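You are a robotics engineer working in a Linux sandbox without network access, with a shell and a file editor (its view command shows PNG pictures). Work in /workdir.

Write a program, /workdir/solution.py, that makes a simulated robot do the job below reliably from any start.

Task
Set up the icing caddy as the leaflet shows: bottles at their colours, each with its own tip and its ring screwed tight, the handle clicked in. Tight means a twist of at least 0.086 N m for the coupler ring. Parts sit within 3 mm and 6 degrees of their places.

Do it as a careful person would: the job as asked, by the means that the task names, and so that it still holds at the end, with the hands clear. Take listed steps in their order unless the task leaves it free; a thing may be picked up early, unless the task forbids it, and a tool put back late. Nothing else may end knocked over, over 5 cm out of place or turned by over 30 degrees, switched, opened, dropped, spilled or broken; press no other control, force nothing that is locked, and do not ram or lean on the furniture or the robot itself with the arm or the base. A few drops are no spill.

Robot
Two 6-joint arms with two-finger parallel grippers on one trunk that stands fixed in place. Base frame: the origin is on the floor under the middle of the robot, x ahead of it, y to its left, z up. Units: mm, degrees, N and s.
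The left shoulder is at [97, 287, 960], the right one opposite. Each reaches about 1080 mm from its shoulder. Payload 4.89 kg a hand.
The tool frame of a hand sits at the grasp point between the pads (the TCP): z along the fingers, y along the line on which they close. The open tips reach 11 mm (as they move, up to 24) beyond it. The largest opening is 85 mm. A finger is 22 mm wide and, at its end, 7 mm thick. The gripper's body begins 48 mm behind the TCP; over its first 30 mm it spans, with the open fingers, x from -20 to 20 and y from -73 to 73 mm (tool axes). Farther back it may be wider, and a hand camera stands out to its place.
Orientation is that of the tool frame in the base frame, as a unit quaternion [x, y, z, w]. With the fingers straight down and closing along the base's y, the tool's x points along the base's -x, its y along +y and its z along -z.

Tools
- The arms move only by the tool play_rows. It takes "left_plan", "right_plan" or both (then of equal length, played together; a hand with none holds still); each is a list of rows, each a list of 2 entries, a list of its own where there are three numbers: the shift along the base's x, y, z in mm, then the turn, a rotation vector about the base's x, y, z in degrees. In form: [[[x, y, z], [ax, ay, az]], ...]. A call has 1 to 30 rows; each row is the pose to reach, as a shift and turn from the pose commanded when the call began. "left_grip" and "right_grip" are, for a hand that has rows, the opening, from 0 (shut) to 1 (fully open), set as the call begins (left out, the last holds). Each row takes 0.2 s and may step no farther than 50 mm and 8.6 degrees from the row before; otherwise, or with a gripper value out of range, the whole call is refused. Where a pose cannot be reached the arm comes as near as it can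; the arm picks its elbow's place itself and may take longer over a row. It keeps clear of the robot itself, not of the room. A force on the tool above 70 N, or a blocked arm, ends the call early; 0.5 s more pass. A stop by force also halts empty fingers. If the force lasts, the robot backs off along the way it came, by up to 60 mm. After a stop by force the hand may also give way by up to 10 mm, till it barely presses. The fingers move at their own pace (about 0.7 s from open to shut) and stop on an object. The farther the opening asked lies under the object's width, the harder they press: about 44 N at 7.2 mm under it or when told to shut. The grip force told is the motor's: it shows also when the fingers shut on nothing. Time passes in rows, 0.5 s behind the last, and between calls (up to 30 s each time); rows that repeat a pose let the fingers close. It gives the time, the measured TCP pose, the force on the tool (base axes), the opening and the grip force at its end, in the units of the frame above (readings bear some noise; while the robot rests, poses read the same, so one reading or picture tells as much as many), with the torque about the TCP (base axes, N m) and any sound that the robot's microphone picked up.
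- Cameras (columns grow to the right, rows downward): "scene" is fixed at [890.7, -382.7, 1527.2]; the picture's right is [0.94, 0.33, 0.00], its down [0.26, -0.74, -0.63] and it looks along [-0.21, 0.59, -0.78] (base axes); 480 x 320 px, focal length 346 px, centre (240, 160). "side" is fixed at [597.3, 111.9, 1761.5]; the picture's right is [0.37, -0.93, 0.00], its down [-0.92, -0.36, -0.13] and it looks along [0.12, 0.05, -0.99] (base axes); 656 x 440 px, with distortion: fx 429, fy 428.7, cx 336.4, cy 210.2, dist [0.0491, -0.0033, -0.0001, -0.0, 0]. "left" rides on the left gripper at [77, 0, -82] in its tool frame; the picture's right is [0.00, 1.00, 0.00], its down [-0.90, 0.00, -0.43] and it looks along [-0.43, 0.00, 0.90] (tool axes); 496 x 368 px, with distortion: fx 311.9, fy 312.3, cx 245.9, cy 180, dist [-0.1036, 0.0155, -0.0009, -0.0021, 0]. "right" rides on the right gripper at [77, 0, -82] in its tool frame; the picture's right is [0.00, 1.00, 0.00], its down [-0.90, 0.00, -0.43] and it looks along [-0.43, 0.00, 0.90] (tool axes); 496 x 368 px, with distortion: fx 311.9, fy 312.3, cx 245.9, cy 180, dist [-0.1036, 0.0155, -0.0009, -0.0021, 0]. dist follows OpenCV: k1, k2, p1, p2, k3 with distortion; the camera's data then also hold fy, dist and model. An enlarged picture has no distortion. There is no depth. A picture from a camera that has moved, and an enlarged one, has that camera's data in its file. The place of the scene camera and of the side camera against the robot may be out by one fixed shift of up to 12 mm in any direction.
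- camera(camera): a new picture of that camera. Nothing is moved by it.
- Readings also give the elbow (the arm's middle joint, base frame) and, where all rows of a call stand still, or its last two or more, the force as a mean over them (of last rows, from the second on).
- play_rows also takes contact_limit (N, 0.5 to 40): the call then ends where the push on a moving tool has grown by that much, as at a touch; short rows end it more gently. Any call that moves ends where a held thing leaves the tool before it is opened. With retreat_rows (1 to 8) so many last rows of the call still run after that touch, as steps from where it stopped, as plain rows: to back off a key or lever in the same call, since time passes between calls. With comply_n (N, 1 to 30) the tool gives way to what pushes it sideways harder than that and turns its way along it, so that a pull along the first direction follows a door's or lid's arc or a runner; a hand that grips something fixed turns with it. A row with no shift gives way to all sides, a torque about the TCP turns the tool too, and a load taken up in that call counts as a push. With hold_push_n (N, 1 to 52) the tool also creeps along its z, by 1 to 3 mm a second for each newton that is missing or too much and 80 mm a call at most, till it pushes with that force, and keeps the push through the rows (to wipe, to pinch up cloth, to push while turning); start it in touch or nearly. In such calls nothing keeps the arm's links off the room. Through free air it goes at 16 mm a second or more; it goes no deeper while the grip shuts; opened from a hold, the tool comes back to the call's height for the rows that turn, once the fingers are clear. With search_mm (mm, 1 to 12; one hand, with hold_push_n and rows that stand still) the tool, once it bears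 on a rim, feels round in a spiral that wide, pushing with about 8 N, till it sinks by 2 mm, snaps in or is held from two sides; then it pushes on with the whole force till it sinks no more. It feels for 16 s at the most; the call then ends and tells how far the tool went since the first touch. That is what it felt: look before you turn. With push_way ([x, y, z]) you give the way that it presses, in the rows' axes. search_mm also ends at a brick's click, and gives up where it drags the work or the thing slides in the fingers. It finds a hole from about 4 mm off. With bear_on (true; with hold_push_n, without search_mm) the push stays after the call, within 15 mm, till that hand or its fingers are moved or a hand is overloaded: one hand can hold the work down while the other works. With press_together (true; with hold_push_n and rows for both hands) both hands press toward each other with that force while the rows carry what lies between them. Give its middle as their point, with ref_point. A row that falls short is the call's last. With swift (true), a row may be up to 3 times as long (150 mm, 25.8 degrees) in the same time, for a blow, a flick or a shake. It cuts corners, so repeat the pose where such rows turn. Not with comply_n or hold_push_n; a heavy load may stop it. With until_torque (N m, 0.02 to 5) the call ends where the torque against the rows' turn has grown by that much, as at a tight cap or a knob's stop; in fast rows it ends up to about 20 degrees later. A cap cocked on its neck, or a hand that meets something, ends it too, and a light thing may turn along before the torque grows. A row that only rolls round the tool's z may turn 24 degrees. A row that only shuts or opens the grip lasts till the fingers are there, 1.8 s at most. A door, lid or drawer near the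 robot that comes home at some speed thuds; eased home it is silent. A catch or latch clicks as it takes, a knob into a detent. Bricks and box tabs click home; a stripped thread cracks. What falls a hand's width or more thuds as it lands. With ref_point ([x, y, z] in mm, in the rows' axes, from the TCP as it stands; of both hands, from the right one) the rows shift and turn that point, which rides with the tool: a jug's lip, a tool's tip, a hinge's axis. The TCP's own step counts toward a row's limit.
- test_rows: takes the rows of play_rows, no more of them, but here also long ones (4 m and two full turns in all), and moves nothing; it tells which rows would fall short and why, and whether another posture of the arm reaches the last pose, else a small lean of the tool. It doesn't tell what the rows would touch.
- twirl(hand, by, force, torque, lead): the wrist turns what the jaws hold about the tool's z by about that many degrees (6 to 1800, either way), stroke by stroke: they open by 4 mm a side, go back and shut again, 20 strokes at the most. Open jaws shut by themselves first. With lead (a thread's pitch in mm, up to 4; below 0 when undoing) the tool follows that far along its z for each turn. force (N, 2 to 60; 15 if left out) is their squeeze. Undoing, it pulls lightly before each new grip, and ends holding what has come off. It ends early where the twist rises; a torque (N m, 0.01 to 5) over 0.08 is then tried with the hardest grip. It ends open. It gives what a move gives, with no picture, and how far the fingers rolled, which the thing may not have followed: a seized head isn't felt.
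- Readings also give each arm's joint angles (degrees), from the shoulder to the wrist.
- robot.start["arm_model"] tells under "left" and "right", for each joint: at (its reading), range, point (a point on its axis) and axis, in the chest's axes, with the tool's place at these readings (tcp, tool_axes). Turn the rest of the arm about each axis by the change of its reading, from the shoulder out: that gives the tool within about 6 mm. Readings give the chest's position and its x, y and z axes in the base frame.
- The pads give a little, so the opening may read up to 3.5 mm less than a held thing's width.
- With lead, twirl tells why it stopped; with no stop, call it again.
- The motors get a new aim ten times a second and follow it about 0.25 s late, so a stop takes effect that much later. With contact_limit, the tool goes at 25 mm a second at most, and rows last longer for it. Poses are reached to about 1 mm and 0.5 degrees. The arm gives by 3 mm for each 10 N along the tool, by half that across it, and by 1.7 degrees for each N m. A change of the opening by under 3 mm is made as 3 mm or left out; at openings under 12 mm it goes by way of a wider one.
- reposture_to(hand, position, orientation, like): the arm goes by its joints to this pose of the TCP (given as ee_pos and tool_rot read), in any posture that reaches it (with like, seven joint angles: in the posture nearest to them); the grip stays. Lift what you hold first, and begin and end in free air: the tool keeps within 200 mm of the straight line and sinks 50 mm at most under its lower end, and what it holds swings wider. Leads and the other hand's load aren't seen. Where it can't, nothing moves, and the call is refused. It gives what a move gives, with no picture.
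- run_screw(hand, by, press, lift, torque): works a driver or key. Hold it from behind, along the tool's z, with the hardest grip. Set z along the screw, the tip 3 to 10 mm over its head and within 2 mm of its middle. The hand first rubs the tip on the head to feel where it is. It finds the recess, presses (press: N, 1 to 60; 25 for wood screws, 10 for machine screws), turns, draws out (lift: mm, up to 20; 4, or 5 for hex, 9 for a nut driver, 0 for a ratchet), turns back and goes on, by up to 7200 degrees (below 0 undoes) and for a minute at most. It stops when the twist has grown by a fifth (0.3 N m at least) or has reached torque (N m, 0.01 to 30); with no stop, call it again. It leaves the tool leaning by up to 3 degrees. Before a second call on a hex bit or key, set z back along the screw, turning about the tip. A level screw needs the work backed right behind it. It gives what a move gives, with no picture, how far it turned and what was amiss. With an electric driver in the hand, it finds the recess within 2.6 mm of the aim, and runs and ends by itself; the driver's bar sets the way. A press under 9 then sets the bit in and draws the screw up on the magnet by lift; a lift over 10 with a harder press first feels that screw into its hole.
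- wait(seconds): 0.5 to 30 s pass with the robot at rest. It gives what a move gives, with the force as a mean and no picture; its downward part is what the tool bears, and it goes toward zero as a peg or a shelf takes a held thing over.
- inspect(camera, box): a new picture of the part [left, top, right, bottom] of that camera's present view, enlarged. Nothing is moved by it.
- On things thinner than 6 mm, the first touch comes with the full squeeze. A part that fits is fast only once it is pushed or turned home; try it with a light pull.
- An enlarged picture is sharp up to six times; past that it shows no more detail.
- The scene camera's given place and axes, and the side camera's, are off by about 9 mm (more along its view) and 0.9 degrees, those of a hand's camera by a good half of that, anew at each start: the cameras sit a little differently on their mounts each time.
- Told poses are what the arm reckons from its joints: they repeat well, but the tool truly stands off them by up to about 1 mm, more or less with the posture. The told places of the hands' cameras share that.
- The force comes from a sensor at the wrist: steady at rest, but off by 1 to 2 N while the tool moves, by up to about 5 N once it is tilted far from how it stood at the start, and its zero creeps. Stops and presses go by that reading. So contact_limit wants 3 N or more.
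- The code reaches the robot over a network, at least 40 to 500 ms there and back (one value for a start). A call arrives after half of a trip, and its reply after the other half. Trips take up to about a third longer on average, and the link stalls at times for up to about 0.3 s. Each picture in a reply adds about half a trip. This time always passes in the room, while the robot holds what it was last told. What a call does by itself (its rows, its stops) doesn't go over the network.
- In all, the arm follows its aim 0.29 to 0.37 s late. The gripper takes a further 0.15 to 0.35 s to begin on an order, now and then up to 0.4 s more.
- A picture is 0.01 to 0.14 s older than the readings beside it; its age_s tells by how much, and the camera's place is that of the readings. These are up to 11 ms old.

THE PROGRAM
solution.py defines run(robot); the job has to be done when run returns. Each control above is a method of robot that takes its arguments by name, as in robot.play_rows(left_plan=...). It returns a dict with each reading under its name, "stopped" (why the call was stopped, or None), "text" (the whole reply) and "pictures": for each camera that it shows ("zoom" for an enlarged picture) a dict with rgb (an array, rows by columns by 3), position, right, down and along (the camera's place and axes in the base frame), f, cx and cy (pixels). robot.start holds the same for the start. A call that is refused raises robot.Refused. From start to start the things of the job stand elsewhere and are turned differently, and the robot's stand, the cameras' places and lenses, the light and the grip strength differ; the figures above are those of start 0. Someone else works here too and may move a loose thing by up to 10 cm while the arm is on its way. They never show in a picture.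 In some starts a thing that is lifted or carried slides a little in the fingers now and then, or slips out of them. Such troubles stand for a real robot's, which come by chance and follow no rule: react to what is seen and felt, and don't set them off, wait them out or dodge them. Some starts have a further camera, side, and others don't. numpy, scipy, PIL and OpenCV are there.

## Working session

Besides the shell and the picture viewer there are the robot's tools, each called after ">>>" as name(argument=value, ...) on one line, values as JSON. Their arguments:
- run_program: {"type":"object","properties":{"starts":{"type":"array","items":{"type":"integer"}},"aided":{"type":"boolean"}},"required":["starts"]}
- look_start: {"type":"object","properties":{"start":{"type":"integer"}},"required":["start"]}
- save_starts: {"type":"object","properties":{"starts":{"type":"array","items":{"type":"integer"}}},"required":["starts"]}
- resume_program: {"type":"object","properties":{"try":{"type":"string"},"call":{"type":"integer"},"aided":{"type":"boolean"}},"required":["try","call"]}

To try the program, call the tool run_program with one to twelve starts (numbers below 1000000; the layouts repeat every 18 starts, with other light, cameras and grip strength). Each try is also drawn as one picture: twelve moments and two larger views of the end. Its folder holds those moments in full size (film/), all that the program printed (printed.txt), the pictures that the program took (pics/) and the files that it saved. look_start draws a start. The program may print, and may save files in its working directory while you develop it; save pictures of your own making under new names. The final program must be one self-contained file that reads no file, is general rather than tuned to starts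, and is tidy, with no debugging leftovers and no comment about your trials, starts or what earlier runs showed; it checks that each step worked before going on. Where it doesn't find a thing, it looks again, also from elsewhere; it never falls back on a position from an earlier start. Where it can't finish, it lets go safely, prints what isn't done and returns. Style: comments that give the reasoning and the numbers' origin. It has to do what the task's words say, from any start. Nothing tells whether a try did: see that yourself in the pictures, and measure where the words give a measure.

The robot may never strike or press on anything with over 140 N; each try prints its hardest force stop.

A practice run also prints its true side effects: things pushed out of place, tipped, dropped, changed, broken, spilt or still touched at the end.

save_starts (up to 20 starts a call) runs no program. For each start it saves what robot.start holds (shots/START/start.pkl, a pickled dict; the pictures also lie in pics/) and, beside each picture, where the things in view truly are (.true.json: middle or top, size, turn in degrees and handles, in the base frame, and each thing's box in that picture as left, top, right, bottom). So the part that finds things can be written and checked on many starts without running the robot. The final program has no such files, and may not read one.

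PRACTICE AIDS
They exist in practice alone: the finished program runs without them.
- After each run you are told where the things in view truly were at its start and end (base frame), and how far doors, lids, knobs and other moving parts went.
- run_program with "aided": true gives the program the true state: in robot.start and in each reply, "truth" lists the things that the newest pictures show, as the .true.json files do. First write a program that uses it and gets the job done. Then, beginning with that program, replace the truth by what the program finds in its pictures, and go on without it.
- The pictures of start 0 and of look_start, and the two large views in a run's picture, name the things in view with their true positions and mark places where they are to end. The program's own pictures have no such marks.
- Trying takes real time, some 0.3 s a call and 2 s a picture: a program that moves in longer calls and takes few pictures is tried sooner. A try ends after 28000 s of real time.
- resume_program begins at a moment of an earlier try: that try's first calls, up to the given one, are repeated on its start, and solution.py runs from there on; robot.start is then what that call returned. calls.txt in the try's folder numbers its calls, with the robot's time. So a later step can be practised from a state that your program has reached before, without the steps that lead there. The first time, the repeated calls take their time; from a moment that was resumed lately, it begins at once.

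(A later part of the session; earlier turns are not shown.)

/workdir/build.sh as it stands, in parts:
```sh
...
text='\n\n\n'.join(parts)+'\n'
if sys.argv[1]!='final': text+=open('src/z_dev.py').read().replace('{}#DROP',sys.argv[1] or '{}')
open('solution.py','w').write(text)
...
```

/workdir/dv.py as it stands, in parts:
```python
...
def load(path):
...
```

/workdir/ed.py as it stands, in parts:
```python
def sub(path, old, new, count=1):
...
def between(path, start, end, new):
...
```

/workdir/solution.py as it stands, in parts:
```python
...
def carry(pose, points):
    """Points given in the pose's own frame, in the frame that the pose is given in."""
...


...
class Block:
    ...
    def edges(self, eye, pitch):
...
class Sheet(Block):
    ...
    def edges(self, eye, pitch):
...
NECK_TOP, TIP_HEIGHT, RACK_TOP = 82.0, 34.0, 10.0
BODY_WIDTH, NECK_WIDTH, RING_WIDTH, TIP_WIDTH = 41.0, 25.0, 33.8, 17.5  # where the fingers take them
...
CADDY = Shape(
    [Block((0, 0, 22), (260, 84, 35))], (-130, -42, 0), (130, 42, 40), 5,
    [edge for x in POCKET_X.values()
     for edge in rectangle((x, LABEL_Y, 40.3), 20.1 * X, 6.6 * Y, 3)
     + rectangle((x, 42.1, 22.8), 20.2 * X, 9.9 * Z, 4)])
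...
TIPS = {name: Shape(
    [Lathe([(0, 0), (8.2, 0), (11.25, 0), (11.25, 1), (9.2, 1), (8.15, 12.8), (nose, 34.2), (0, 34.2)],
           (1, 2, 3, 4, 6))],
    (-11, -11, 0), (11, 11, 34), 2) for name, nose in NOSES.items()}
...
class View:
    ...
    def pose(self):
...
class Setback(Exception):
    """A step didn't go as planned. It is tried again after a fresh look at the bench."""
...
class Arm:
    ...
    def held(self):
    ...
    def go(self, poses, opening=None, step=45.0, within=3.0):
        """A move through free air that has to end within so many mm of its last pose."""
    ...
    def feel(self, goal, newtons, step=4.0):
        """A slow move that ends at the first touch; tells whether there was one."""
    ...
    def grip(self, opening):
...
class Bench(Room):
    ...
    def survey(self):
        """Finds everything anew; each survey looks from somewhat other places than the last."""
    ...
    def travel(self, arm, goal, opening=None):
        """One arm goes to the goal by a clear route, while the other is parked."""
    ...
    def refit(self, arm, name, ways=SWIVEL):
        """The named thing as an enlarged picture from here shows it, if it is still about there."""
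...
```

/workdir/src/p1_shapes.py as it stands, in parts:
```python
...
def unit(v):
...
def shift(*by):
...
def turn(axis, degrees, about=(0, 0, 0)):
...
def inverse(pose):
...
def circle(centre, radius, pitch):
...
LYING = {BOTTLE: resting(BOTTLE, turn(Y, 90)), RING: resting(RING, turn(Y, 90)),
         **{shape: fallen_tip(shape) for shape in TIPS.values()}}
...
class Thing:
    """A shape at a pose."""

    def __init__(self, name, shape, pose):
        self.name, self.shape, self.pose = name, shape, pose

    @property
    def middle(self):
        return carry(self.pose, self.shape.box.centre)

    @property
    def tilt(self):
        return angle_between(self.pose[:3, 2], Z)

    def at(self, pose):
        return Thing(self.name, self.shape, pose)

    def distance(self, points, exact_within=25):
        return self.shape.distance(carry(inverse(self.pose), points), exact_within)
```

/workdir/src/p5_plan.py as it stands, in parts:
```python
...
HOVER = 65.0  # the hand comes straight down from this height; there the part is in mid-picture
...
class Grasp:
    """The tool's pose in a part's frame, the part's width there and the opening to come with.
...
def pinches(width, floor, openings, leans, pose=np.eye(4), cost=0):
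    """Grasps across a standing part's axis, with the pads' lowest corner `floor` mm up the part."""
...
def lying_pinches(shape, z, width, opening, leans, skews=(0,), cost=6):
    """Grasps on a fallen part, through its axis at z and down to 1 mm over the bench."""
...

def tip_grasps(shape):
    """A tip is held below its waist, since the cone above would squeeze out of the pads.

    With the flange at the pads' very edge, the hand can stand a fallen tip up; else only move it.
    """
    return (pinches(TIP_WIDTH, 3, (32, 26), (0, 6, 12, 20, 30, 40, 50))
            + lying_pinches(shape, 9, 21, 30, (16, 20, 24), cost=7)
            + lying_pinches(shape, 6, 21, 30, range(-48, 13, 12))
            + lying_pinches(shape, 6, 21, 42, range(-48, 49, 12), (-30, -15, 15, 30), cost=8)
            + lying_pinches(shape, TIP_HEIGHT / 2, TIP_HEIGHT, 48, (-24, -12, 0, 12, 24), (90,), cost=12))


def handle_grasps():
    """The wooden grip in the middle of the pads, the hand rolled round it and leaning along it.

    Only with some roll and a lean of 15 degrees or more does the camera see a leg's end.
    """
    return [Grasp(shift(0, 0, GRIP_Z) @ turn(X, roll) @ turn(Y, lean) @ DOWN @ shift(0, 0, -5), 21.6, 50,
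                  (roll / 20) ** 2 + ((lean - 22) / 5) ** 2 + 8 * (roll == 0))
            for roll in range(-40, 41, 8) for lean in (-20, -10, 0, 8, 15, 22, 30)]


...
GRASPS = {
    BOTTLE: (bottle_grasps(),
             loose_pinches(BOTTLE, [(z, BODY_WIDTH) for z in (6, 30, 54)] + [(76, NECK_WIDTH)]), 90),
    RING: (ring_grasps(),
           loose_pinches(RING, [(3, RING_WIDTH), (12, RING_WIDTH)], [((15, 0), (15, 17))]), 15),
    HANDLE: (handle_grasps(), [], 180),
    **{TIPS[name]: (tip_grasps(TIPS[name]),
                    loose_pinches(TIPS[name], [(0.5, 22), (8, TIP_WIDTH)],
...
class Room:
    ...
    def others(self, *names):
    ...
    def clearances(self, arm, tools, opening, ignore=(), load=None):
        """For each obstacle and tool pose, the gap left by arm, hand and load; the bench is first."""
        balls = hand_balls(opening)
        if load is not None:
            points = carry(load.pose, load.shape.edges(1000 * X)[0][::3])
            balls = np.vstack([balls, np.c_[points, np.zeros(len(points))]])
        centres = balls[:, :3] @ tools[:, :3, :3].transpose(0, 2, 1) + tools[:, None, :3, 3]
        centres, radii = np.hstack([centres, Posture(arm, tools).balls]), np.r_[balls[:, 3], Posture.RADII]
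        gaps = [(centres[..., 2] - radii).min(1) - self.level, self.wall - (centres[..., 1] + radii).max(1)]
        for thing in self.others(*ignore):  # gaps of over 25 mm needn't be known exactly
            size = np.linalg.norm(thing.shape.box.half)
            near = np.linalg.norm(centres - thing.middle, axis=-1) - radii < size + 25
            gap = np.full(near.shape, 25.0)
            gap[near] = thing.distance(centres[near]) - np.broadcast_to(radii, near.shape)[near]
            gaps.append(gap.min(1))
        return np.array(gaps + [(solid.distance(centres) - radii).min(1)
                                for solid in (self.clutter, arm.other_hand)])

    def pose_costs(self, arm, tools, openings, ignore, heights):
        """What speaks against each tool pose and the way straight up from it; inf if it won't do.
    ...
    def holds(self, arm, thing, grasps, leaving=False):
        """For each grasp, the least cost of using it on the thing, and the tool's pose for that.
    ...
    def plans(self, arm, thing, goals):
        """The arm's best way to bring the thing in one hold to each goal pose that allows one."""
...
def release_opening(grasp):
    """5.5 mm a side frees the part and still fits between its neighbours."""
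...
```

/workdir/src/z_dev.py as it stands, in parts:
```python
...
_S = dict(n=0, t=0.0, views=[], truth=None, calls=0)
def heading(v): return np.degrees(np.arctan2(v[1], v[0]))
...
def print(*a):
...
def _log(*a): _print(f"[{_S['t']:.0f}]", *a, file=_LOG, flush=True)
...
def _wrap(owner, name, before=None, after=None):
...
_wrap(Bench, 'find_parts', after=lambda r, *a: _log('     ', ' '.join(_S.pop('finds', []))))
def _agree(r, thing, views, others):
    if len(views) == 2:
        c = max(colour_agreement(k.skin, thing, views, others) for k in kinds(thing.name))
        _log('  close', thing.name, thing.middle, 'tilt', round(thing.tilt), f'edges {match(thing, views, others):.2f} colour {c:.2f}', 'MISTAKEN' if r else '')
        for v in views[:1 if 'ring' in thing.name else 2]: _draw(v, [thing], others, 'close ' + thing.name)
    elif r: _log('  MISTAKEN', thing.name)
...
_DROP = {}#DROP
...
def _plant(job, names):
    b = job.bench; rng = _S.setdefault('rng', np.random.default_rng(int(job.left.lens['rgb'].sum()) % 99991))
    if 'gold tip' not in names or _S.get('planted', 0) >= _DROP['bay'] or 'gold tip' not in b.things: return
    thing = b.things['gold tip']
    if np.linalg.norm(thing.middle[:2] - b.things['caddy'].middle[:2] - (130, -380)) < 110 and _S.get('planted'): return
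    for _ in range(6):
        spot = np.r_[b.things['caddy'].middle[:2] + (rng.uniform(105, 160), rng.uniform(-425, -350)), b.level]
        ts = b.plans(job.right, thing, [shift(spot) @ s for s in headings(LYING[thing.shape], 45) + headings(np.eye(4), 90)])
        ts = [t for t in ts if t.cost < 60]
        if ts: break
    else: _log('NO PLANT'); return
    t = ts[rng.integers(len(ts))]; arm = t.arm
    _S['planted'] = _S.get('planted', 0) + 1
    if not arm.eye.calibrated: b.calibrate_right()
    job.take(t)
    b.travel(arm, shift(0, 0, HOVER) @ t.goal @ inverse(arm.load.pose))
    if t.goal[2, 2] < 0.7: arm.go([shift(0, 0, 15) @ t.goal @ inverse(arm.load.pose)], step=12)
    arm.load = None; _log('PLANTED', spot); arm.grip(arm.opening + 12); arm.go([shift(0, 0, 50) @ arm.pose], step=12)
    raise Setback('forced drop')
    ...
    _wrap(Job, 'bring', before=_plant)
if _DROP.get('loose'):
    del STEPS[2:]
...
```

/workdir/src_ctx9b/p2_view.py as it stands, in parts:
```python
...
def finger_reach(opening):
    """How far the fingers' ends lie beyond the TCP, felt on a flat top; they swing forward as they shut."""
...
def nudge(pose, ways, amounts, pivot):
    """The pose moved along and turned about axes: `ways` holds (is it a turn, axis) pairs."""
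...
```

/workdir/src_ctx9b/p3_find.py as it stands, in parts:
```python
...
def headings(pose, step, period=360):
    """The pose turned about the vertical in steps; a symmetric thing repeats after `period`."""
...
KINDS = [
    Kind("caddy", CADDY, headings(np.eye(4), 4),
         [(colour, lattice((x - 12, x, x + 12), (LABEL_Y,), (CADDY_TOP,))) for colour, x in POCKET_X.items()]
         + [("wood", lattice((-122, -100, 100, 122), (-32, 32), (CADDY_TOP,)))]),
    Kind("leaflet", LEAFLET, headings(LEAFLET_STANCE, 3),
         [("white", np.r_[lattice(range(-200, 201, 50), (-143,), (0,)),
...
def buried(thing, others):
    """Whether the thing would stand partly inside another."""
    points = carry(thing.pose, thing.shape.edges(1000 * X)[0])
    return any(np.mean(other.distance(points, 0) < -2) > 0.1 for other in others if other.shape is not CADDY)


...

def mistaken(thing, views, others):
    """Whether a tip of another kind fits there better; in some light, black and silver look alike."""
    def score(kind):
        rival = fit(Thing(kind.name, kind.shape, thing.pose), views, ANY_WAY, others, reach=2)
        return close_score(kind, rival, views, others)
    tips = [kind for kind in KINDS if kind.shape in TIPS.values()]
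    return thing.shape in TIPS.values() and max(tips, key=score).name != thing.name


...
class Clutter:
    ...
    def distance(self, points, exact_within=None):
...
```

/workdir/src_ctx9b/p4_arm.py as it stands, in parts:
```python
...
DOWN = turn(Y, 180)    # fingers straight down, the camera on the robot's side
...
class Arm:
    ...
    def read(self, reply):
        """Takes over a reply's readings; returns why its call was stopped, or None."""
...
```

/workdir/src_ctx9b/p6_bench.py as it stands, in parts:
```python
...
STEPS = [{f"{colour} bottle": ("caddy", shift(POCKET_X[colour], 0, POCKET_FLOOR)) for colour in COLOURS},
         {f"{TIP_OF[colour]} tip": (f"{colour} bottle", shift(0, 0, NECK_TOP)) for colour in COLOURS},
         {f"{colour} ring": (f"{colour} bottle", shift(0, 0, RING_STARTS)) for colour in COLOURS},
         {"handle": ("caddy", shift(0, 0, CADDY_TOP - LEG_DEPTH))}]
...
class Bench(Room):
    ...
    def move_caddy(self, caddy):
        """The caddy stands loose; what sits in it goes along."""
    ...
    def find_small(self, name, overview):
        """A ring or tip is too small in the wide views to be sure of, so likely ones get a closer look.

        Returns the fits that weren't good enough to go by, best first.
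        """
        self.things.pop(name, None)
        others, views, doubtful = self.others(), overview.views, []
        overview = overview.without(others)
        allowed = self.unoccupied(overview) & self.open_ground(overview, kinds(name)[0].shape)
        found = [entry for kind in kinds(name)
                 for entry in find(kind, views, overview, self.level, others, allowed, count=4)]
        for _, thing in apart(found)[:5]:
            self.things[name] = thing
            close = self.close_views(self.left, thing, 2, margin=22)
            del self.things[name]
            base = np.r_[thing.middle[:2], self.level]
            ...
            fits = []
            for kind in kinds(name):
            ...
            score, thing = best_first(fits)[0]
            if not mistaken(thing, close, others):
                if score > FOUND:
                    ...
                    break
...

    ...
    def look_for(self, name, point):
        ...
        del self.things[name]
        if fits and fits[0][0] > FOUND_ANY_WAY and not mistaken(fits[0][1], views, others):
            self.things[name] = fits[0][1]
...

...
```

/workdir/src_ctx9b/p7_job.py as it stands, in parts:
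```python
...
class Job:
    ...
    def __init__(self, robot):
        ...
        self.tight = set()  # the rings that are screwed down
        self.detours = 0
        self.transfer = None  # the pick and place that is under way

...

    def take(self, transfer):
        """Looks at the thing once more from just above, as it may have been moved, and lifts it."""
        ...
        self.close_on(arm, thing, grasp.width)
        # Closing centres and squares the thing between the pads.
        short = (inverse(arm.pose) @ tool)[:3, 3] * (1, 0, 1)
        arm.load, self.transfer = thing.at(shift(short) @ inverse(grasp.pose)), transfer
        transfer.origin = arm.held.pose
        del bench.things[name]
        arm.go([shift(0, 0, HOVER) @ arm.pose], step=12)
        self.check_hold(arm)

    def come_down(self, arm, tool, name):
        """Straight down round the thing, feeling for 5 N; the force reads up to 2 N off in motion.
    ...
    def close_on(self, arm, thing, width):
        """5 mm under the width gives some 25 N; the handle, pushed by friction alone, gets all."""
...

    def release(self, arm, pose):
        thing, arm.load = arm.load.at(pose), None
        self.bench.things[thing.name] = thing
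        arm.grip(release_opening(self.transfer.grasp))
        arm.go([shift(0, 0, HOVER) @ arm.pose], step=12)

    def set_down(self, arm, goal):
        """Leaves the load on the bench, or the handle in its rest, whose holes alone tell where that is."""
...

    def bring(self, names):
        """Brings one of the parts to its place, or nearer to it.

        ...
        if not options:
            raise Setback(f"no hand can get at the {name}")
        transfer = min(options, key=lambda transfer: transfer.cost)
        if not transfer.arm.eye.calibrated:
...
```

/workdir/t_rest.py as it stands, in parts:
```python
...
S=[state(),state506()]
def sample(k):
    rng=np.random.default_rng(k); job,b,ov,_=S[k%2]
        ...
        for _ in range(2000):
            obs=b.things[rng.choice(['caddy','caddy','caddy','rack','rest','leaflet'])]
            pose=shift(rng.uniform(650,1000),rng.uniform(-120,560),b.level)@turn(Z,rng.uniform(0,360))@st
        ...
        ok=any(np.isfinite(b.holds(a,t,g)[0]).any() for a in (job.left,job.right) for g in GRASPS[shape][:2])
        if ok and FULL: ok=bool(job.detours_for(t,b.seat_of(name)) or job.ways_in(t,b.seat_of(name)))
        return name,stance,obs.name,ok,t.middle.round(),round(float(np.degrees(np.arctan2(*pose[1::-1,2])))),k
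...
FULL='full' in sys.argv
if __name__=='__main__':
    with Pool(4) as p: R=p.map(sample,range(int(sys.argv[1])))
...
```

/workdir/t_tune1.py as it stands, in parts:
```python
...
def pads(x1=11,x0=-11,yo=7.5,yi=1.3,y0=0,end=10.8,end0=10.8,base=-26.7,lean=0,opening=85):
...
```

```bash
cd /workdir && python - <<'E'
from ed import *
sub('p3_find.py','''    """Whether the thing would stand partly inside another."""
    points = carry(thing.pose, thing.shape.edges(1000 * X)[0])
    return any(np.mean(other.distance(points, 0) < -2) > 0.1 for other in others if other.shape is not CADDY)
''','''    """Whether the thing would stand partly inside another, or below the caddy's foot and so in the bench."""
    points = carry(thing.pose, thing.shape.edges(1000 * X)[0])
    return any(points[:, 2].min() < other.pose[2, 3] - 4 if other.shape is CADDY
               else np.mean(other.distance(points, 0) < -2) > 0.1 for other in others)
''')
sub('p3_find.py','''def mistaken(thing, views, others):
    """Whether a tip of another kind fits there better; in some light, black and silver look alike."""
''','''def mistaken(thing, views, others, fitted):
    """Whether another tip that isn't fitted yet matches better; silver may mirror black or gold."""
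''')
sub('p3_find.py','''    tips = [kind for kind in KINDS if kind.shape in TIPS.values()]
''','''    tips = [kind for kind in KINDS if kind.shape in TIPS.values() and kind.name not in fitted]
''')
sub('p6_bench.py','if not mistaken(thing, close, others):','if not mistaken(thing, close, others, self.fitted):')
sub('p6_bench.py','not mistaken(fits[0][1], views, others):','not mistaken(fits[0][1], views, others, self.fitted):')
sub('z_dev.py','def _agree(r, thing, views, others):','def _agree(r, thing, views, others, fitted):')
between('p5_plan.py','def tip_grasps(shape):','def handle_grasps():','''def tip_grasps(shape, nose):
    """A tip is held below its waist, since the cone above would squeeze out of the pads.

    With the flange at the pads' very edge, the hand can stand a fallen tip up; else only move it.
    End to end, the hand may lean only so far that the pad still reaches down to the narrow nose.
    """
    leans = [lean for lean in range(-24, 25, 12) if 11 * abs(np.sin(np.radians(lean))) < 2 * nose - 2]
    return (pinches(TIP_WIDTH, 3, (32, 26), (0, 6, 12, 20, 30, 40, 50))
            + lying_pinches(shape, 9, 21, 30, (16, 20, 24), cost=7)
            + lying_pinches(shape, 6, 21, 30, range(-48, 13, 12))
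            + lying_pinches(shape, 6, 21, 42, range(-48, 49, 12), (-30, -15, 15, 30), cost=8)
            + lying_pinches(shape, TIP_HEIGHT / 2, TIP_HEIGHT, 48, leans, (90,), cost=12))


''')
sub('p5_plan.py','(tip_grasps(TIPS[name]),','(tip_grasps(TIPS[name], nose),')
E
grep -n "def handle_grasps" -B4 -A2 src/p5_plan.py; cat ed.py; ./build.sh final; awk 'length>110' solution.py; cat t_stray.py | head -30
```

```text
74-            + lying_pinches(shape, 6, 21, 42, range(-48, 49, 12), (-30, -15, 15, 30), cost=8)
75-            + lying_pinches(shape, TIP_HEIGHT / 2, TIP_HEIGHT, 48, leans, (90,), cost=12))
76-
77-
78:def handle_grasps():
79-    """The wooden grip in the middle of the pads, the hand rolled round it and leaning along it.
80-
def sub(path, old, new, count=1):
    path='/workdir/src/'+path; s=open(path).read()
    assert old in s, (path, old[:60])
    open(path,'w').write(s.replace(old,new,count))
def between(path, start, end, new):
    path='/workdir/src/'+path; s=open(path).read()
    i=s.index(start); j=s.index(end,i) if end else len(s)
    open(path,'w').write(s[:i]+new+s[j:])
2124 solution.py
from dev import *
for tag,s,V,things,d in stray_cases():
    c=np.array(s['truth']['centre']); t0=time.time()
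    if c[2]<758: continue
    for k,(n,p) in enumerate(s['strays']): things['stray%d'%k]=Thing(n,SHAPE_OF(n),p)
    b=Bench(None,None); b.things=things; things.pop(s['name'],None); b.level,b.ground,b.wall=d['level'],d['ground'],d['wall']
    ov=Overview(V[:9],*SEARCH_AREA); b.clutter=Clutter(ov.without(b.others()),b.level)
    S=b.stray_places(s['name'],ov)
    D=[np.linalg.norm(p-c) for p in S[:30]]; k=next((i for i,x in enumerate(D) if x<(45 if 'bottle' in s['name'] else 25)),-1)
    print(tag,s['name'],c.round(),s['truth']['tilt'],'rank',k,'' if k<0 else f'd {(S[k]-c).round()}',len(S),f'{time.time()-t0:.0f}s')
```

```bash
cd /workdir && python - <<'E'
from ed import *
sub('z_dev.py',"if _DROP.get('loose'):","if _DROP.get('short'): del STEPS[2:]\nif _DROP.get('loose'):")
E
time python t_rest.py 320 full; ./build.sh "{'tip':0.67,'short':1,'way':160}"
```

```text
gold tip lying | caddy 26/33 rack 3/3 rest 3/4 leaflet 0/0
silver tip lying | caddy 12/29 rack 6/7 rest 4/4 leaflet 0/0
gold tip up | caddy 20/27 rack 8/9 rest 4/4 leaflet 0/0
pink ring up | caddy 32/34 rack 5/5 rest 1/1 leaflet 0/0
pink ring flip | caddy 33/33 rack 5/5 rest 2/2 leaflet 0/0
pink ring lying | caddy 28/29 rack 5/5 rest 6/6 leaflet 0/0
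green bottle up | caddy 31/31 rack 5/5 rest 4/4 leaflet 0/0
green bottle lying | caddy 27/30 rack 4/4 rest 5/6 leaflet 0/0
2326 solution.py
real	7m13.005s
user	13m51.517s
sys	0m0.831s
```

```bash
cd /workdir && cat > t_cradle.py <<'E'
import t_rest
from t_rest import *
def cradles(w):
    h=np.sqrt(11.25**2-(w/2)**2)
    return [Grasp(turn(Y,90)@shift(0,0,h)@turn(Y,lean)@turn(Z,side)@DOWN@shift(0,0,-finger_reach(w)),w,w,0) for lean in range(-45,46,15) for side in (0,180)]
def tops():
    return [Grasp(shift(0,0,6)@turn(Y,90)@shift(0,0,11.25)@turn(Z,yaw)@turn(Y,lean)@DOWN@shift(a,0,-finger_reach(0)),0,0,0) for lean in (-40,-20,0,20,40) for yaw in range(0,360,30) for a in ([-10*np.sign(lean)] if lean else [-7,0,7])]
def feas(b,arm,t,G,step,lim):
    V=np.array(headings(np.eye(4),step)); tools=(t.pose@V[None]@np.array([g.pose for g in G])[:,None]).reshape(-1,4,4)
    rad=np.array([(t.pose@v)[2,0] for v in V]*len(G))
    tools=tools[rad>np.cos(np.radians(lim))]
    return int(np.isfinite(b.pose_costs(arm,tools,(G[0].width,),[t.name],(0,15,38,HOVER))).sum())
import re
src=open('t_rest.py').read()
src=src[src.index('def sample'):src.index('WHAT=')].replace("        if ok and FULL","        if not ok: ok=tuple(sum(feas(b,a,t,G,15,lim) for a in (job.left,job.right)) for G,lim in ((cradles(10),38),(tops(),20)))\n        if False")
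exec(src)
WHAT=[('gold tip','lying'),('silver tip','lying')]
if __name__=='__main__':
    with Pool(4) as p: R=p.map(sample,range(240))
    for w in WHAT:
        for o in ('caddy','rack','rest'):
            r=[x for x in R if x[:2]==w and x[2]==o]; f=[x for x in r if x[3] is not True]
            print(w[0],o,len(r),'fail',len(f),'cradle',sum(x[3][0]>0 for x in f),'top',sum(x[3][1]>0 for x in f),[(int(x[4][0]),int(x[4][1]),*x[3]) for x in f if min(x[3])==0])
E
time python t_cradle.py
```

```text
gold tip caddy 98 fail 27 cradle 8 top 24 [(945, 310, 0, 9), (943, 290, 0, 8), (860, 340, 0, 8), (898, 133, 0, 3), (948, 280, 0, 4), (887, 187, 0, 30), (893, 289, 0, 22), (940, 242, 0, 5), (941, 353, 0, 13), (898, 218, 0, 28), (890, 178, 0, 14), (947, 228, 0, 0), (948, 200, 0, 4), (814, 350, 0, 6), (947, 204, 0, 0), (887, 188, 0, 11), (897, 276, 0, 20), (898, 124, 0, 4), (948, 211, 0, 0)]
gold tip rack 12 fail 2 cradle 2 top 2 []
gold tip rest 10 fail 2 cradle 2 top 2 []
silver tip caddy 94 fail 48 cradle 25 top 33 [(860, 351, 0, 0), (948, 184, 0, 0), (898, 131, 0, 0), (935, 362, 0, 7), (893, 192, 0, 16), (898, 137, 0, 0), (898, 158, 0, 0), (824, 349, 0, 0), (832, 346, 0, 0), (948, 191, 0, 0), (942, 326, 0, 10), (774, 301, 0, 40), (816, 351, 0, 0), (900, 439, 0, 12), (949, 396, 0, 0), (911, 447, 0, 24), (937, 253, 3, 0), (891, 442, 0, 14), (936, 272, 0, 0), (944, 404, 0, 16), (942, 229, 0, 0), (896, 169, 0, 0), (886, 323, 0, 5), (898, 186, 0, 0)]
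silver tip rack 16 fail 4 cradle 4 top 4 []
silver tip rest 10 fail 3 cradle 1 top 3 [(829, 402, 0, 8), (826, 402, 0, 11)]
real	0m30.018s
user	0m38.876s
sys	0m0.788s
```

```bash
cd /workdir && cat > t_slide.py <<'E'
import t_rest
from t_rest import *
def slid_ok(job,b,t,d):
    saved=dict(b.things); c=b.things['caddy']; local=carry(inverse(c.pose),t.middle); half=np.array([130,42,0])
    away=c.pose[:3,:3]@unit((np.clip(local,-half,half)-local)*(1,1,0))
    b.things=dict(saved); fitted=b.fitted; b.fitted={n for n in fitted if n in b.things and n!=t.name}
    b.move_caddy(c.at(shift(d*away)@c.pose))
    n=sum(int(np.isfinite(b.holds(a,t,g)[0]).sum()) for a in (job.left,job.right) for g in GRASPS[t.shape][:2])
    b.things=saved; b.fitted=fitted; return n
src=open('t_rest.py').read()
src=src[src.index('def sample'):src.index('WHAT=')].replace("        if ok and FULL","        if not ok: ok=tuple(slid_ok(job,b,t,d) for d in (12,20,30,40))\n        if False").replace("['caddy','caddy','caddy','rack','rest','leaflet']","['caddy']")
exec(src)
WHAT=[('gold tip','lying'),('silver tip','lying'),('gold tip','up')]
if __name__=='__main__':
    with Pool(4) as p: R=p.map(sample,range(240))
    for w in WHAT:
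            r=[x for x in R if x[:2]==w]; f=[x for x in r if x[3] is not True]
            print(w,len(r),'fail',len(f),'solved at 12,20,30,40:',[sum(x[3][k]>0 for x in f) for k in range(4)],'>=4 grasps',[sum(x[3][k]>3 for x in f) for k in range(4)],[(int(x[4][0]),int(x[4][1]),*x[3]) for x in f if x[3][1]==0])
E
time python t_slide.py
```

```text
('gold tip', 'lying') 80 fail 17 solved at 12,20,30,40: [17, 17, 17, 17] >=4 grasps [14, 17, 17, 17] []
('silver tip', 'lying') 80 fail 33 solved at 12,20,30,40: [26, 31, 32, 33] >=4 grasps [15, 30, 32, 33] [(818, 53, 0, 0, 0, 6), (940, 229, 0, 0, 40, 108)]
('gold tip', 'up') 80 fail 27 solved at 12,20,30,40: [27, 27, 27, 27] >=4 grasps [26, 27, 27, 27] []
real	1m28.462s
user	2m21.335s
sys	0m0.982s
```

```bash
cd /workdir && grep -n "edges(1000" src/p*.py && python - <<'E'
from ed import *
sub('p1_shapes.py','''    @property
    def tilt(self):''','''    @property
    def points(self):
        """Points along its edges, which stand for it where its distance from something is wanted."""
        return carry(self.pose, self.shape.edges(1000 * X)[0])

    @property
    def tilt(self):''')
sub('p3_find.py','''    points = carry(thing.pose, thing.shape.edges(1000 * X)[0])
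    return any(points''','''    points = thing.points
    return any(points''')
sub('p5_plan.py','points = carry(load.pose, load.shape.edges(1000 * X)[0][::3])','points = load.points[::3]')
between('p7_job.py','    def take(self, transfer):','        # Closing centres','''    def take_hold(self, transfer):
        """Looks at the thing once more from just above, as it may have been moved, and grips it.

        Returns the thing as it was seen, and the tool's pose that was aimed at.
        """
        arm, bench, grasp, name = transfer.arm, self.bench, transfer.grasp, transfer.thing.name
        bench.travel(arm, shift(0, 0, HOVER) @ transfer.tool, grasp.opening)
        thing = bench.refit(arm, name)
        tool = thing.pose @ inverse(transfer.thing.pose) @ transfer.tool
        self.come_down(arm, tool, name)
        self.close_on(arm, thing, grasp.width)
        return thing, tool

    def take(self, transfer):
        """Grips the thing and lifts it."""
        arm, (thing, tool) = transfer.arm, self.take_hold(transfer)
''')
sub('p7_job.py','''thing.at(shift(short) @ inverse(grasp.pose)), transfer
        transfer.origin = arm.held.pose
        del bench.things[name]
''','''thing.at(shift(short) @ inverse(transfer.grasp.pose)), transfer
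        transfer.origin = arm.held.pose
        del self.bench.things[thing.name]
''')
sub('p7_job.py','''    def bring(self, names):''','''    def make_room(self, thing):
        """Slides the caddy, by its middlemost bottle, off a part that has fallen against it.

        20 mm let a finger in, and two such slides keep the caddy within 50 mm of its place.
        """
        arm, bench, caddy = self.left, self.bench, self.bench.things["caddy"]
        gap, loose = caddy.distance(thing.points).min(), bench.others("caddy", *bench.fitted)
        ways = [way for way in circle(0 * Z, 20, 8)[0] if caddy.distance(thing.points - way).min() > gap + 10
                and all(caddy.distance(other.points - way).min() > 1 for other in loose)]
        holds = [transfer for name in ("green bottle", "blue bottle", "pink bottle") if name in bench.fitted
                 for transfer in bench.plans(arm, bench.things[name], [bench.things[name].pose])]
        if gap > 20 or not ways or not holds or self.slides == 2:
            raise Setback(f"no hand can get at the {thing.name}")
        way = max(ways, key=lambda way: caddy.distance(thing.points - way).min())
        self.slides += 1
        self.take_hold(holds[0])
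        arm.feel(shift(way) @ arm.pose, 20, step=2)  # twice the caddy's weight
        arm.go([shift(-0.05 * way) @ arm.pose])  # the bottle comes off its pocket's wall again
        arm.grip(release_opening(holds[0].grasp))
        bench.survey()

    def bring(self, names):''')
sub('p7_job.py','''            raise Setback(f"no hand can get at the {name}")
        transfer = min''','''            self.make_room(bench.things[name])
            return
        transfer = min''')
sub('p7_job.py','''        self.detours = 0
''','''        self.detours = self.slides = 0
''')
E
./build.sh final; awk 'length>110' solution.py; grep -n "def circle" -A4 src/p1_shapes.py
```

```text
src/p3_find.py:154:    points = carry(thing.pose, thing.shape.edges(1000 * X)[0])
src/p5_plan.py:153:            points = carry(load.pose, load.shape.edges(1000 * X)[0][::3])
2159 solution.py
89:def circle(centre, radius, pitch):
90-    angle = np.linspace(0, 2 * np.pi, max(10, int(2 * np.pi * radius / pitch)), endpoint=False)
91-    out = np.c_[np.cos(angle), np.sin(angle), 0 * angle]
92-    return centre + radius * out, np.cross(Z, out)
93-
```

```bash
cd /workdir && python - <<'E'
from ed import *
sub('p7_job.py','''        arm.go([shift(-0.05 * way) @ arm.pose])  # the bottle comes off its pocket's wall again
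        arm.grip(release_opening(holds[0].grasp))
''','''        arm.nudge(shift(-0.1 * way))  # the bottle comes off its pocket's wall again
        self.withdraw(arm, holds[0].grasp)
''')
sub('p7_job.py','''    def release(self, arm, pose):
        thing, arm.load = arm.load.at(pose), None
        self.bench.things[thing.name] = thing
        arm.grip(release_opening(self.transfer.grasp))
        arm.go([shift(0, 0, HOVER) @ arm.pose], step=12)
''','''    def withdraw(self, arm, grasp):
        arm.grip(release_opening(grasp))
        arm.go([shift(0, 0, HOVER) @ arm.pose], step=12)

    def release(self, arm, pose):
        thing, arm.load = arm.load.at(pose), None
        self.bench.things[thing.name] = thing
        self.withdraw(arm, self.transfer.grasp)
''')
sub('z_dev.py',"if _DROP.get('short')","""def _wall(job, names):
    b = job.bench; rng = _S.setdefault('rng', np.random.default_rng(int(job.left.lens['rgb'].sum()) % 99991))
    name = _DROP['wall']
    if names != [name] or _S.get('planted') or name not in b.things: return
    thing, c, arm = b.things[name], b.things['caddy'], job.left
    for _ in range(60):
        side = rng.choice(4, p=[.4, .4, .1, .1]); n = (Y, -Y, X, -X)[side]; t = np.cross(Z, n); half = (42, 42, 130, 130)[side]
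        pose = c.pose @ shift(n * (half + 36) + t * rng.uniform(-1, 1) * (80 if side < 2 else 20)) @ turn(Z, heading(t) + rng.choice([0, 180]) + rng.uniform(-15, 15)) @ LYING[thing.shape]
        goal = thing.at(pose); gap = c.distance(goal.points).min(); way = c.pose[:3, :3] @ n * (gap + 1.5)
        if min(o.distance(goal.points).min() for o in b.others(name)) < 10: continue
        if any(c.distance(o.points - way).min() < 3 for o in b.others('caddy', name, *b.fitted)): continue
        near = thing.at(shift(-way * gap / (gap + 1.5)) @ pose)
        if any(np.isfinite(b.holds(a, near, g)[0]).any() for a in (job.left, job.right) for g in GRASPS[thing.shape][:2]): continue
        ts = [x for x in b.plans(arm, thing, [pose]) if x.cost < 90]
        if ts: break
    else: _log('NO PLANT'); _S['planted'] = 1; return
    _S['planted'] = 1; _log('PLANT side', side, goal.middle)
    job.take(ts[0]); job.set_down(arm, ts[0].goal)
    lying = b.refit(arm, name); gap = c.distance(lying.points).min(); way = unit(way) * (gap + 3)
    (h,) = b.plans(arm, b.things['green bottle'], [b.things['green bottle'].pose]); job.take_hold(h)
    arm.feel(shift(way) @ arm.pose, 20, step=2); _log('   pushed', way, 'F', arm.force); arm.nudge(shift(-2 * unit(way))); job.withdraw(arm, h.grasp)
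    raise Setback('forced drop')
if _DROP.get('wall'): _wrap(Job, 'bring', before=_wall)
_wrap(Job, 'make_room', before=lambda job, t: _log('ROOM', t.name, t.middle, job.bench.things['caddy'].middle), after=lambda r, job, t: _log('ROOMED', job.bench.things['caddy'].middle, 'hd', round(heading(job.bench.things['caddy'].pose[:3, 0]), 1)))
if _DROP.get('short')""")
sub('z_dev.py',"    if names != [name] or _S.get('planted')","    if name not in names or _S.get('planted')")
E
./build.sh "{'wall':'silver tip'}"
```

```text
2388 solution.py
```

>>> run_program(starts=[491,492,493,494,495,496], aided=true)

```text
start 491: the program ran to its end; ended at 1055 s after 497 calls; force stops 0; side effects: none; picture: runs/044_start491/film.png
truly, at the start (base frame, mm): pink icing bottle middle [807.0, 484.0, 785.0], turned 42.0 degrees; silver icing tip middle [749.0, 48.0, 757.0], turned -153.0 degrees; green icing bottle middle [684.0, 376.0, 785.0], turned 145.0 degrees; gold icing tip middle [790.0, -43.0, 757.0], turned 152.0 degrees; blue icing bottle middle [894.0, 499.0, 785.0], turned -106.0 degrees; black icing tip middle [783.0, 103.0, 757.0], turned -53.0 degrees; coupler ring middle [741.0, 193.0, 748.0], turned 96.0 degrees; coupler ring middle [661.0, 166.0, 748.0], turned -53.0 degrees; coupler ring middle [736.0, -13.0, 748.0], turned 96.0 degrees; caddy handle middle [834.0, 584.0, 819.0], turned 5.0 degrees; glass storage jar middle [419.0, 761.0, 1030.0], turned 9.0 degrees; handle rest middle [834.0, 584.0, 757.0], turned -85.0 degrees; icing caddy middle [836.0, 300.0, 760.0], turned -90.0 degrees
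truly, at the end (base frame, mm): pink icing bottle middle [836.0, 366.0, 797.0], turned 0.0 degrees; silver icing tip middle [836.0, 366.0, 851.0], turned -125.0 degrees; green icing bottle middle [836.0, 300.0, 797.0], turned -90.0 degrees; gold icing tip middle [836.0, 300.0, 851.0], turned -133.0 degrees; blue icing bottle middle [836.0, 234.0, 797.0], turned -180.0 degrees; black icing tip middle [835.0, 234.0, 851.0], turned -68.0 degrees; coupler ring middle [836.0, 366.0, 830.0], turned 134.0 degrees; coupler ring middle [836.0, 234.0, 830.0], turned -90.0 degrees; coupler ring middle [836.0, 300.0, 830.0], turned 162.0 degrees; caddy handle middle [836.0, 300.0, 836.0], turned -90.0 degrees; glass storage jar middle [419.0, 761.0, 1030.0], turned 9.0 degrees
[576] The ring on the blue bottle is tight, at 0.19 N m.
[780] The ring on the pink bottle is tight, at 0.18 N m.
[987] The ring on the green bottle is tight, at 0.17 N m.
[1055] The caddy is set up.

start 492: the program ran to its end; ended at 1683 s after 742 calls; force stops 0; side effects: none; picture: runs/044_start492/film.png
truly, at the start (base frame, mm): pink icing bottle middle [708.0, 430.0, 785.0], turned 87.0 degrees; silver icing tip middle [856.0, 25.0, 767.0], turned -90.0 degrees; green icing bottle middle [743.0, 333.0, 785.0], turned -173.0 degrees; gold icing tip middle [800.0, -60.0, 757.0], turned 78.0 degrees; blue icing bottle middle [785.0, 439.0, 785.0], turned -25.0 degrees; black icing tip middle [759.0, 173.0, 757.0], turned 85.0 degrees; coupler ring middle [701.0, 177.0, 748.0], turned -42.0 degrees; coupler ring middle [712.0, 41.0, 748.0], turned -125.0 degrees; coupler ring middle [742.0, -55.0, 748.0], turned 136.0 degrees; caddy handle middle [799.0, 532.0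, 819.0], turned -2.0 degrees; glass storage jar middle [419.0, 711.0, 1030.0], turned 9.0 degrees; lid middle [419.0, 711.0, 1115.0], turned 9.0 degrees; golden syrup bottle middle [278.0, 683.0, 1031.0], turned -1.0 degrees; second golden syrup bottle flip lid middle [278.0, 682.0, 1119.0], turned to -0.0 degrees (shut 0.0, open 150.0); tape spool middle [808.0, -322.0, 825.0], turned 155.0 degrees; empty core middle [808.0, -322.0, 824.0], turned 108.0 degrees
truly, at the end (base frame, mm): pink icing bottle middle [836.0, 316.0, 797.0], turned 90.0 degrees; silver icing tip middle [836.0, 316.0, 851.0], turned -56.0 degrees; green icing bottle middle [836.0, 250.0, 797.0], turned 1.0 degrees; gold icing tip middle [836.0, 251.0, 851.0], turned 29.0 degrees; blue icing bottle middle [835.0, 184.0, 797.0], turned -90.0 degrees; black icing tip middle [835.0, 184.0, 851.0], turned 84.0 degrees; coupler ring middle [835.0, 184.0, 830.0], turned 12.0 degrees; coupler ring middle [836.0, 316.0, 830.0], turned -157.0 degrees; coupler ring middle [836.0, 250.0, 830.0], turned 131.0 degrees; caddy handle middle [836.0, 250.0, 836.0], turned -90.0 degrees; glass storage jar middle [419.0, 711.0, 1030.0], turned 9.0 degrees; second golden syrup bottle flip lid middle [278.0, 682.0, 1119.0], turned to -0.0 degrees (shut 0.0, open 150.0); golden syrup bottle middle [278.0, 683.0, 1031.0], turned -1.0 degrees
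truly, parts that move: second golden syrup bottle flip lid turns from 0 (shut) to 150 (open) degrees: -0 at the start, -0 to -0 on the way, -0 at the end
[162] Setback: the left arm was stopped: stopped in row 6 (left hand): the held thing left the tool; the commanded pose is now the measured one.
[310] Setback: the left arm was stopped: stopped in row 8 (left hand): the held thing left the tool; the commanded pose is now the measured one.
[876] Setback: the left arm was stopped: stopped in row 6 (left hand): the held thing left the tool; the commanded pose is now the measured one.
[1175] The ring on the blue bottle is tight, at 0.16 N m.
[1415] The ring on the pink bottle is tight, at 0.19 N m.
[1614] The ring on the green bottle is tight, at 0.18 N m.
[1683] The caddy is set up.

start 493: the program ran to its end; ended at 1122 s after 495 calls; force stops 0; side effects: none; picture: runs/044_start493/film.png
truly, at the start (base frame, mm): pink icing bottle middle [877.0, 382.0, 785.0], turned -85.0 degrees; silver icing tip middle [957.0, -34.0, 767.0], turned -121.0 degrees; green icing bottle middle [736.0, 383.0, 785.0], turned 140.0 degrees; gold icing tip middle [773.0, -109.0, 757.0], turned -5.0 degrees; blue icing bottle middle [991.0, 266.0, 785.0], turned -141.0 degrees; black icing tip middle [866.0, -2.0, 757.0], turned 20.0 degrees; coupler ring middle [744.0, 124.0, 748.0], turned 50.0 degrees; coupler ring middle [753.0, 59.0, 748.0], turned -69.0 degrees; coupler ring middle [718.0, -43.0, 748.0], turned -30.0 degrees; caddy handle middle [849.0, 479.0, 819.0], turned -2.0 degrees; lid middle [469.0, 661.0, 1115.0], turned 9.0 degrees; glass storage jar middle [469.0, 661.0, 1030.0], turned 9.0 degrees
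truly, at the end (base frame, mm): pink icing bottle middle [885.0, 266.0, 797.0], turned -179.0 degrees; silver icing tip middle [885.0, 266.0, 851.0], turned -88.0 degrees; green icing bottle middle [886.0, 199.0, 797.0], turned 91.0 degrees; gold icing tip middle [886.0, 199.0, 851.0], turned -18.0 degrees; blue icing bottle middle [886.0, 133.0, 797.0], turned -180.0 degrees; black icing tip middle [886.0, 133.0, 851.0], turned 19.0 degrees; coupler ring middle [885.0, 266.0, 830.0], turned 14.0 degrees; coupler ring middle [886.0, 133.0, 830.0], turned 0.0 degrees; coupler ring middle [886.0, 199.0, 830.0], turned -51.0 degrees; caddy handle middle [886.0, 200.0, 836.0], turned -90.0 degrees; lid middle [469.0, 661.0, 1115.0], turned 9.0 degrees; glass storage jar middle [469.0, 661.0, 1030.0], turned 9.0 degrees
[616] The ring on the blue bottle is tight, at 0.18 N m.
[833] The ring on the pink bottle is tight, at 0.21 N m.
[1052] The ring on the green bottle is tight, at 0.21 N m.
[1122] The caddy is set up.

start 494: the program ran to its end; ended at 1205 s after 495 calls; force stops 0; side effects: none; picture: runs/044_start494/film.png
truly, at the start (base frame, mm): pink icing bottle middle [777.0, 380.0, 785.0], turned -67.0 degrees; silver icing tip middle [912.0, 55.0, 757.0], turned 97.0 degrees; green icing bottle middle [732.0, 160.0, 785.0], turned 104.0 degrees; gold icing tip middle [831.0, -134.0, 757.0], turned 42.0 degrees; blue icing bottle middle [923.0, 372.0, 785.0], turned 17.0 degrees; black icing tip middle [800.0, 23.0, 757.0], turned 3.0 degrees; coupler ring middle [657.0, 179.0, 748.0], turned 43.0 degrees; coupler ring middle [668.0, -29.0, 748.0], turned 118.0 degrees; coupler ring middle [726.0, -108.0, 748.0], turned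 -174.0 degrees; caddy handle middle [912.0, 486.0, 819.0], turned 2.0 degrees; glass storage jar middle [419.0, 661.0, 1030.0], turned 9.0 degrees; lid middle [419.0, 661.0, 1115.0], turned 9.0 degrees; icing caddy middle [836.0, 200.0, 760.0], turned -90.0 degrees; handle rest middle [912.0, 486.0, 757.0], turned -88.0 degrees; nozzle stand middle [856.0, -25.0, 751.0], turned -90.0 degrees; golden syrup bottle middle [278.0, 633.0, 1031.0], turned -1.0 degrees
truly, at the end (base frame, mm): pink icing bottle middle [836.0, 266.0, 797.0], turned -89.0 degrees; silver icing tip middle [836.0, 266.0, 851.0], turned 96.0 degrees; green icing bottle middle [836.0, 200.0, 797.0], turned 1.0 degrees; gold icing tip middle [836.0, 200.0, 851.0], turned 99.0 degrees; blue icing bottle middle [836.0, 134.0, 797.0], turned 0.0 degrees; black icing tip middle [836.0, 134.0, 851.0], turned -42.0 degrees; coupler ring middle [836.0, 134.0, 830.0], turned -8.0 degrees; coupler ring middle [836.0, 266.0, 830.0], turned -176.0 degrees; coupler ring middle [836.0, 200.0, 830.0], turned 150.0 degrees; caddy handle middle [836.0, 200.0, 836.0], turned -90.0 degrees; lid middle [419.0, 661.0, 1115.0], turned 9.0 degrees; glass storage jar middle [419.0, 661.0, 1030.0], turned 9.0 degrees; golden syrup bottle middle [278.0, 633.0, 1031.0], turned -1.0 degrees
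[646] The ring on the blue bottle is tight, at 0.17 N m.
[887] The ring on the pink bottle is tight, at 0.20 N m.
[1116] The ring on the green bottle is tight, at 0.17 N m.
[1204] The caddy is set up.

start 495: the program ran to its end; ended at 1088 s after 521 calls; force stops 0; side effects: none; picture: runs/044_start495/film.png
truly, at the start (base frame, mm): pink icing bottle middle [730.0, 385.0, 785.0], turned -78.0 degrees; silver icing tip middle [729.0, 119.0, 757.0], turned 16.0 degrees; green icing bottle middle [676.0, 283.0, 785.0], turned 66.0 degrees; gold icing tip middle [908.0, -99.0, 767.0], turned -23.0 degrees; blue icing bottle middle [869.0, 398.0, 785.0], turned -105.0 degrees; black icing tip middle [901.0, 23.0, 767.0], turned -83.0 degrees; coupler ring middle [690.0, -2.0, 748.0], turned 9.0 degrees; coupler ring middle [832.0, -73.0, 748.0], turned -76.0 degrees; coupler ring middle [720.0, -92.0, 748.0], turned 10.0 degrees; caddy handle middle [798.0, 471.0, 819.0], turned -1.0 degrees; glass storage jar middle [419.0, 661.0, 1030.0], turned 9.0 degrees; nozzle stand middle [907.0, -27.0, 751.0], turned -83.0 degrees; tape spool middle [808.0, -372.0, 825.0], turned 155.0 degrees; empty core middle [808.0, -372.0, 824.0], turned 108.0 degrees; icing caddy middle [836.0, 200.0, 760.0], turned -90.0 degrees
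truly, at the end (base frame, mm): pink icing bottle middle [835.0, 265.0, 797.0], turned -179.0 degrees; silver icing tip middle [835.0, 265.0, 851.0], turned 13.0 degrees; green icing bottle middle [836.0, 200.0, 797.0], turned 1.0 degrees; gold icing tip middle [836.0, 200.0, 851.0], turned -36.0 degrees; blue icing bottle middle [836.0, 134.0, 797.0], turned -180.0 degrees; black icing tip middle [836.0, 134.0, 851.0], turned -84.0 degrees; coupler ring middle [835.0, 265.0, 830.0], turned 16.0 degrees; coupler ring middle [836.0, 200.0, 830.0], turned -97.0 degrees; coupler ring middle [836.0, 134.0, 830.0], turned -11.0 degrees; caddy handle middle [836.0, 200.0, 836.0], turned -90.0 degrees; glass storage jar middle [419.0, 661.0, 1030.0], turned 9.0 degrees
[570] The ring on the blue bottle is tight, at 0.18 N m.
[808] The ring on the pink bottle is tight, at 0.17 N m.
[1026] The ring on the green bottle is tight, at 0.19 N m.
[1088] The caddy is set up.

start 496: the program ran to its end; ended at 1172 s after 525 calls; force stops 0; side effects: none; picture: runs/044_start496/film.png
truly, at the start (base frame, mm): pink icing bottle middle [826.0, 428.0, 785.0], turned -96.0 degrees; silver icing tip middle [799.0, -15.0, 757.0], turned 176.0 degrees; green icing bottle middle [741.0, 418.0, 785.0], turned 158.0 degrees; gold icing tip middle [938.0, -135.0, 757.0], turned 97.0 degrees; blue icing bottle middle [1023.0, 430.0, 785.0], turned -84.0 degrees; black icing tip middle [856.0, 75.0, 767.0], turned -90.0 degrees; coupler ring middle [677.0, 117.0, 748.0], turned 120.0 degrees; coupler ring middle [713.0, 43.0, 748.0], turned 136.0 degrees; coupler ring middle [773.0, 74.0, 748.0], turned 172.0 degrees; caddy handle middle [806.0, 548.0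, 819.0], turned 0.0 degrees; lid middle [419.0, 711.0, 1115.0], turned 9.0 degrees; glass storage jar middle [419.0, 711.0, 1030.0], turned 9.0 degrees; second golden syrup bottle flip lid middle [278.0, 682.0, 1119.0], turned to -0.0 degrees (shut 0.0, open 150.0); golden syrup bottle middle [278.0, 683.0, 1031.0], turned -1.0 degrees; tape spool middle [808.0, -322.0, 825.0], turned 155.0 degrees; empty core middle [808.0, -322.0, 824.0], turned 108.0 degrees
truly, at the end (base frame, mm): pink icing bottle middle [836.0, 316.0, 797.0], turned -180.0 degrees; silver icing tip middle [836.0, 316.0, 851.0], turned 175.0 degrees; green icing bottle middle [836.0, 250.0, 797.0], turned 90.0 degrees; gold icing tip middle [836.0, 250.0, 851.0], turned 112.0 degrees; blue icing bottle middle [835.0, 184.0, 797.0], turned -90.0 degrees; black icing tip middle [835.0, 184.0, 851.0], turned -17.0 degrees; coupler ring middle [835.0, 184.0, 830.0], turned 84.0 degrees; coupler ring middle [836.0, 316.0, 830.0], turned 175.0 degrees; coupler ring middle [836.0, 250.0, 830.0], turned -166.0 degrees; caddy handle middle [836.0, 250.0, 836.0], turned -90.0 degrees; lid middle [419.0, 711.0, 1115.0], turned 9.0 degrees; glass storage jar middle [419.0, 711.0, 1030.0], turned 9.0 degrees; second golden syrup bottle flip lid middle [278.0, 682.0, 1119.0], turned to -0.0 degrees (shut 0.0, open 150.0); golden syrup bottle middle [278.0, 683.0, 1031.0], turned -1.0 degrees
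truly, parts that move: second golden syrup bottle flip lid turns from 0 (shut) to 150 (open) degrees: -0 at the start, -0 to -0 on the way, -0 at the end
[654] The ring on the blue bottle is tight, at 0.19 N m.
[873] The ring on the pink bottle is tight, at 0.16 N m.
[1095] The ring on the green bottle is tight, at 0.20 N m.
[1172] The caddy is set up.
```

```bash
cd /workdir && grep -c "NO PLANT" runs/044*/log.txt | tr '\n' ' '; python - <<'E'
from ed import *
sub('z_dev.py',"rng.uniform(-15, 15)) @ LYING[thing.shape]","rng.uniform(-15, 15))")
sub('z_dev.py',"n * (half + 36)","n * (half + 33)")
sub('z_dev.py',"    for _ in range(60):\n        side","    for _ in range(150):\n        side")
sub('z_dev.py',"p=[.4, .4, .1, .1]","p=[[.9, 0, .05, .05], [0, 1, 0, 0], [0, 0, .5, .5]][int(thing.middle[0]) % 3] if _ < 100 else None")
E
./build.sh "{'wall':'silver tip','short':1}"
```

```text
runs/044_start491/log.txt:1 runs/044_start492/log.txt:1 runs/044_start493/log.txt:1 runs/044_start494/log.txt:1 runs/044_start495/log.txt:1 runs/044_start496/log.txt:1 2388 solution.py
```

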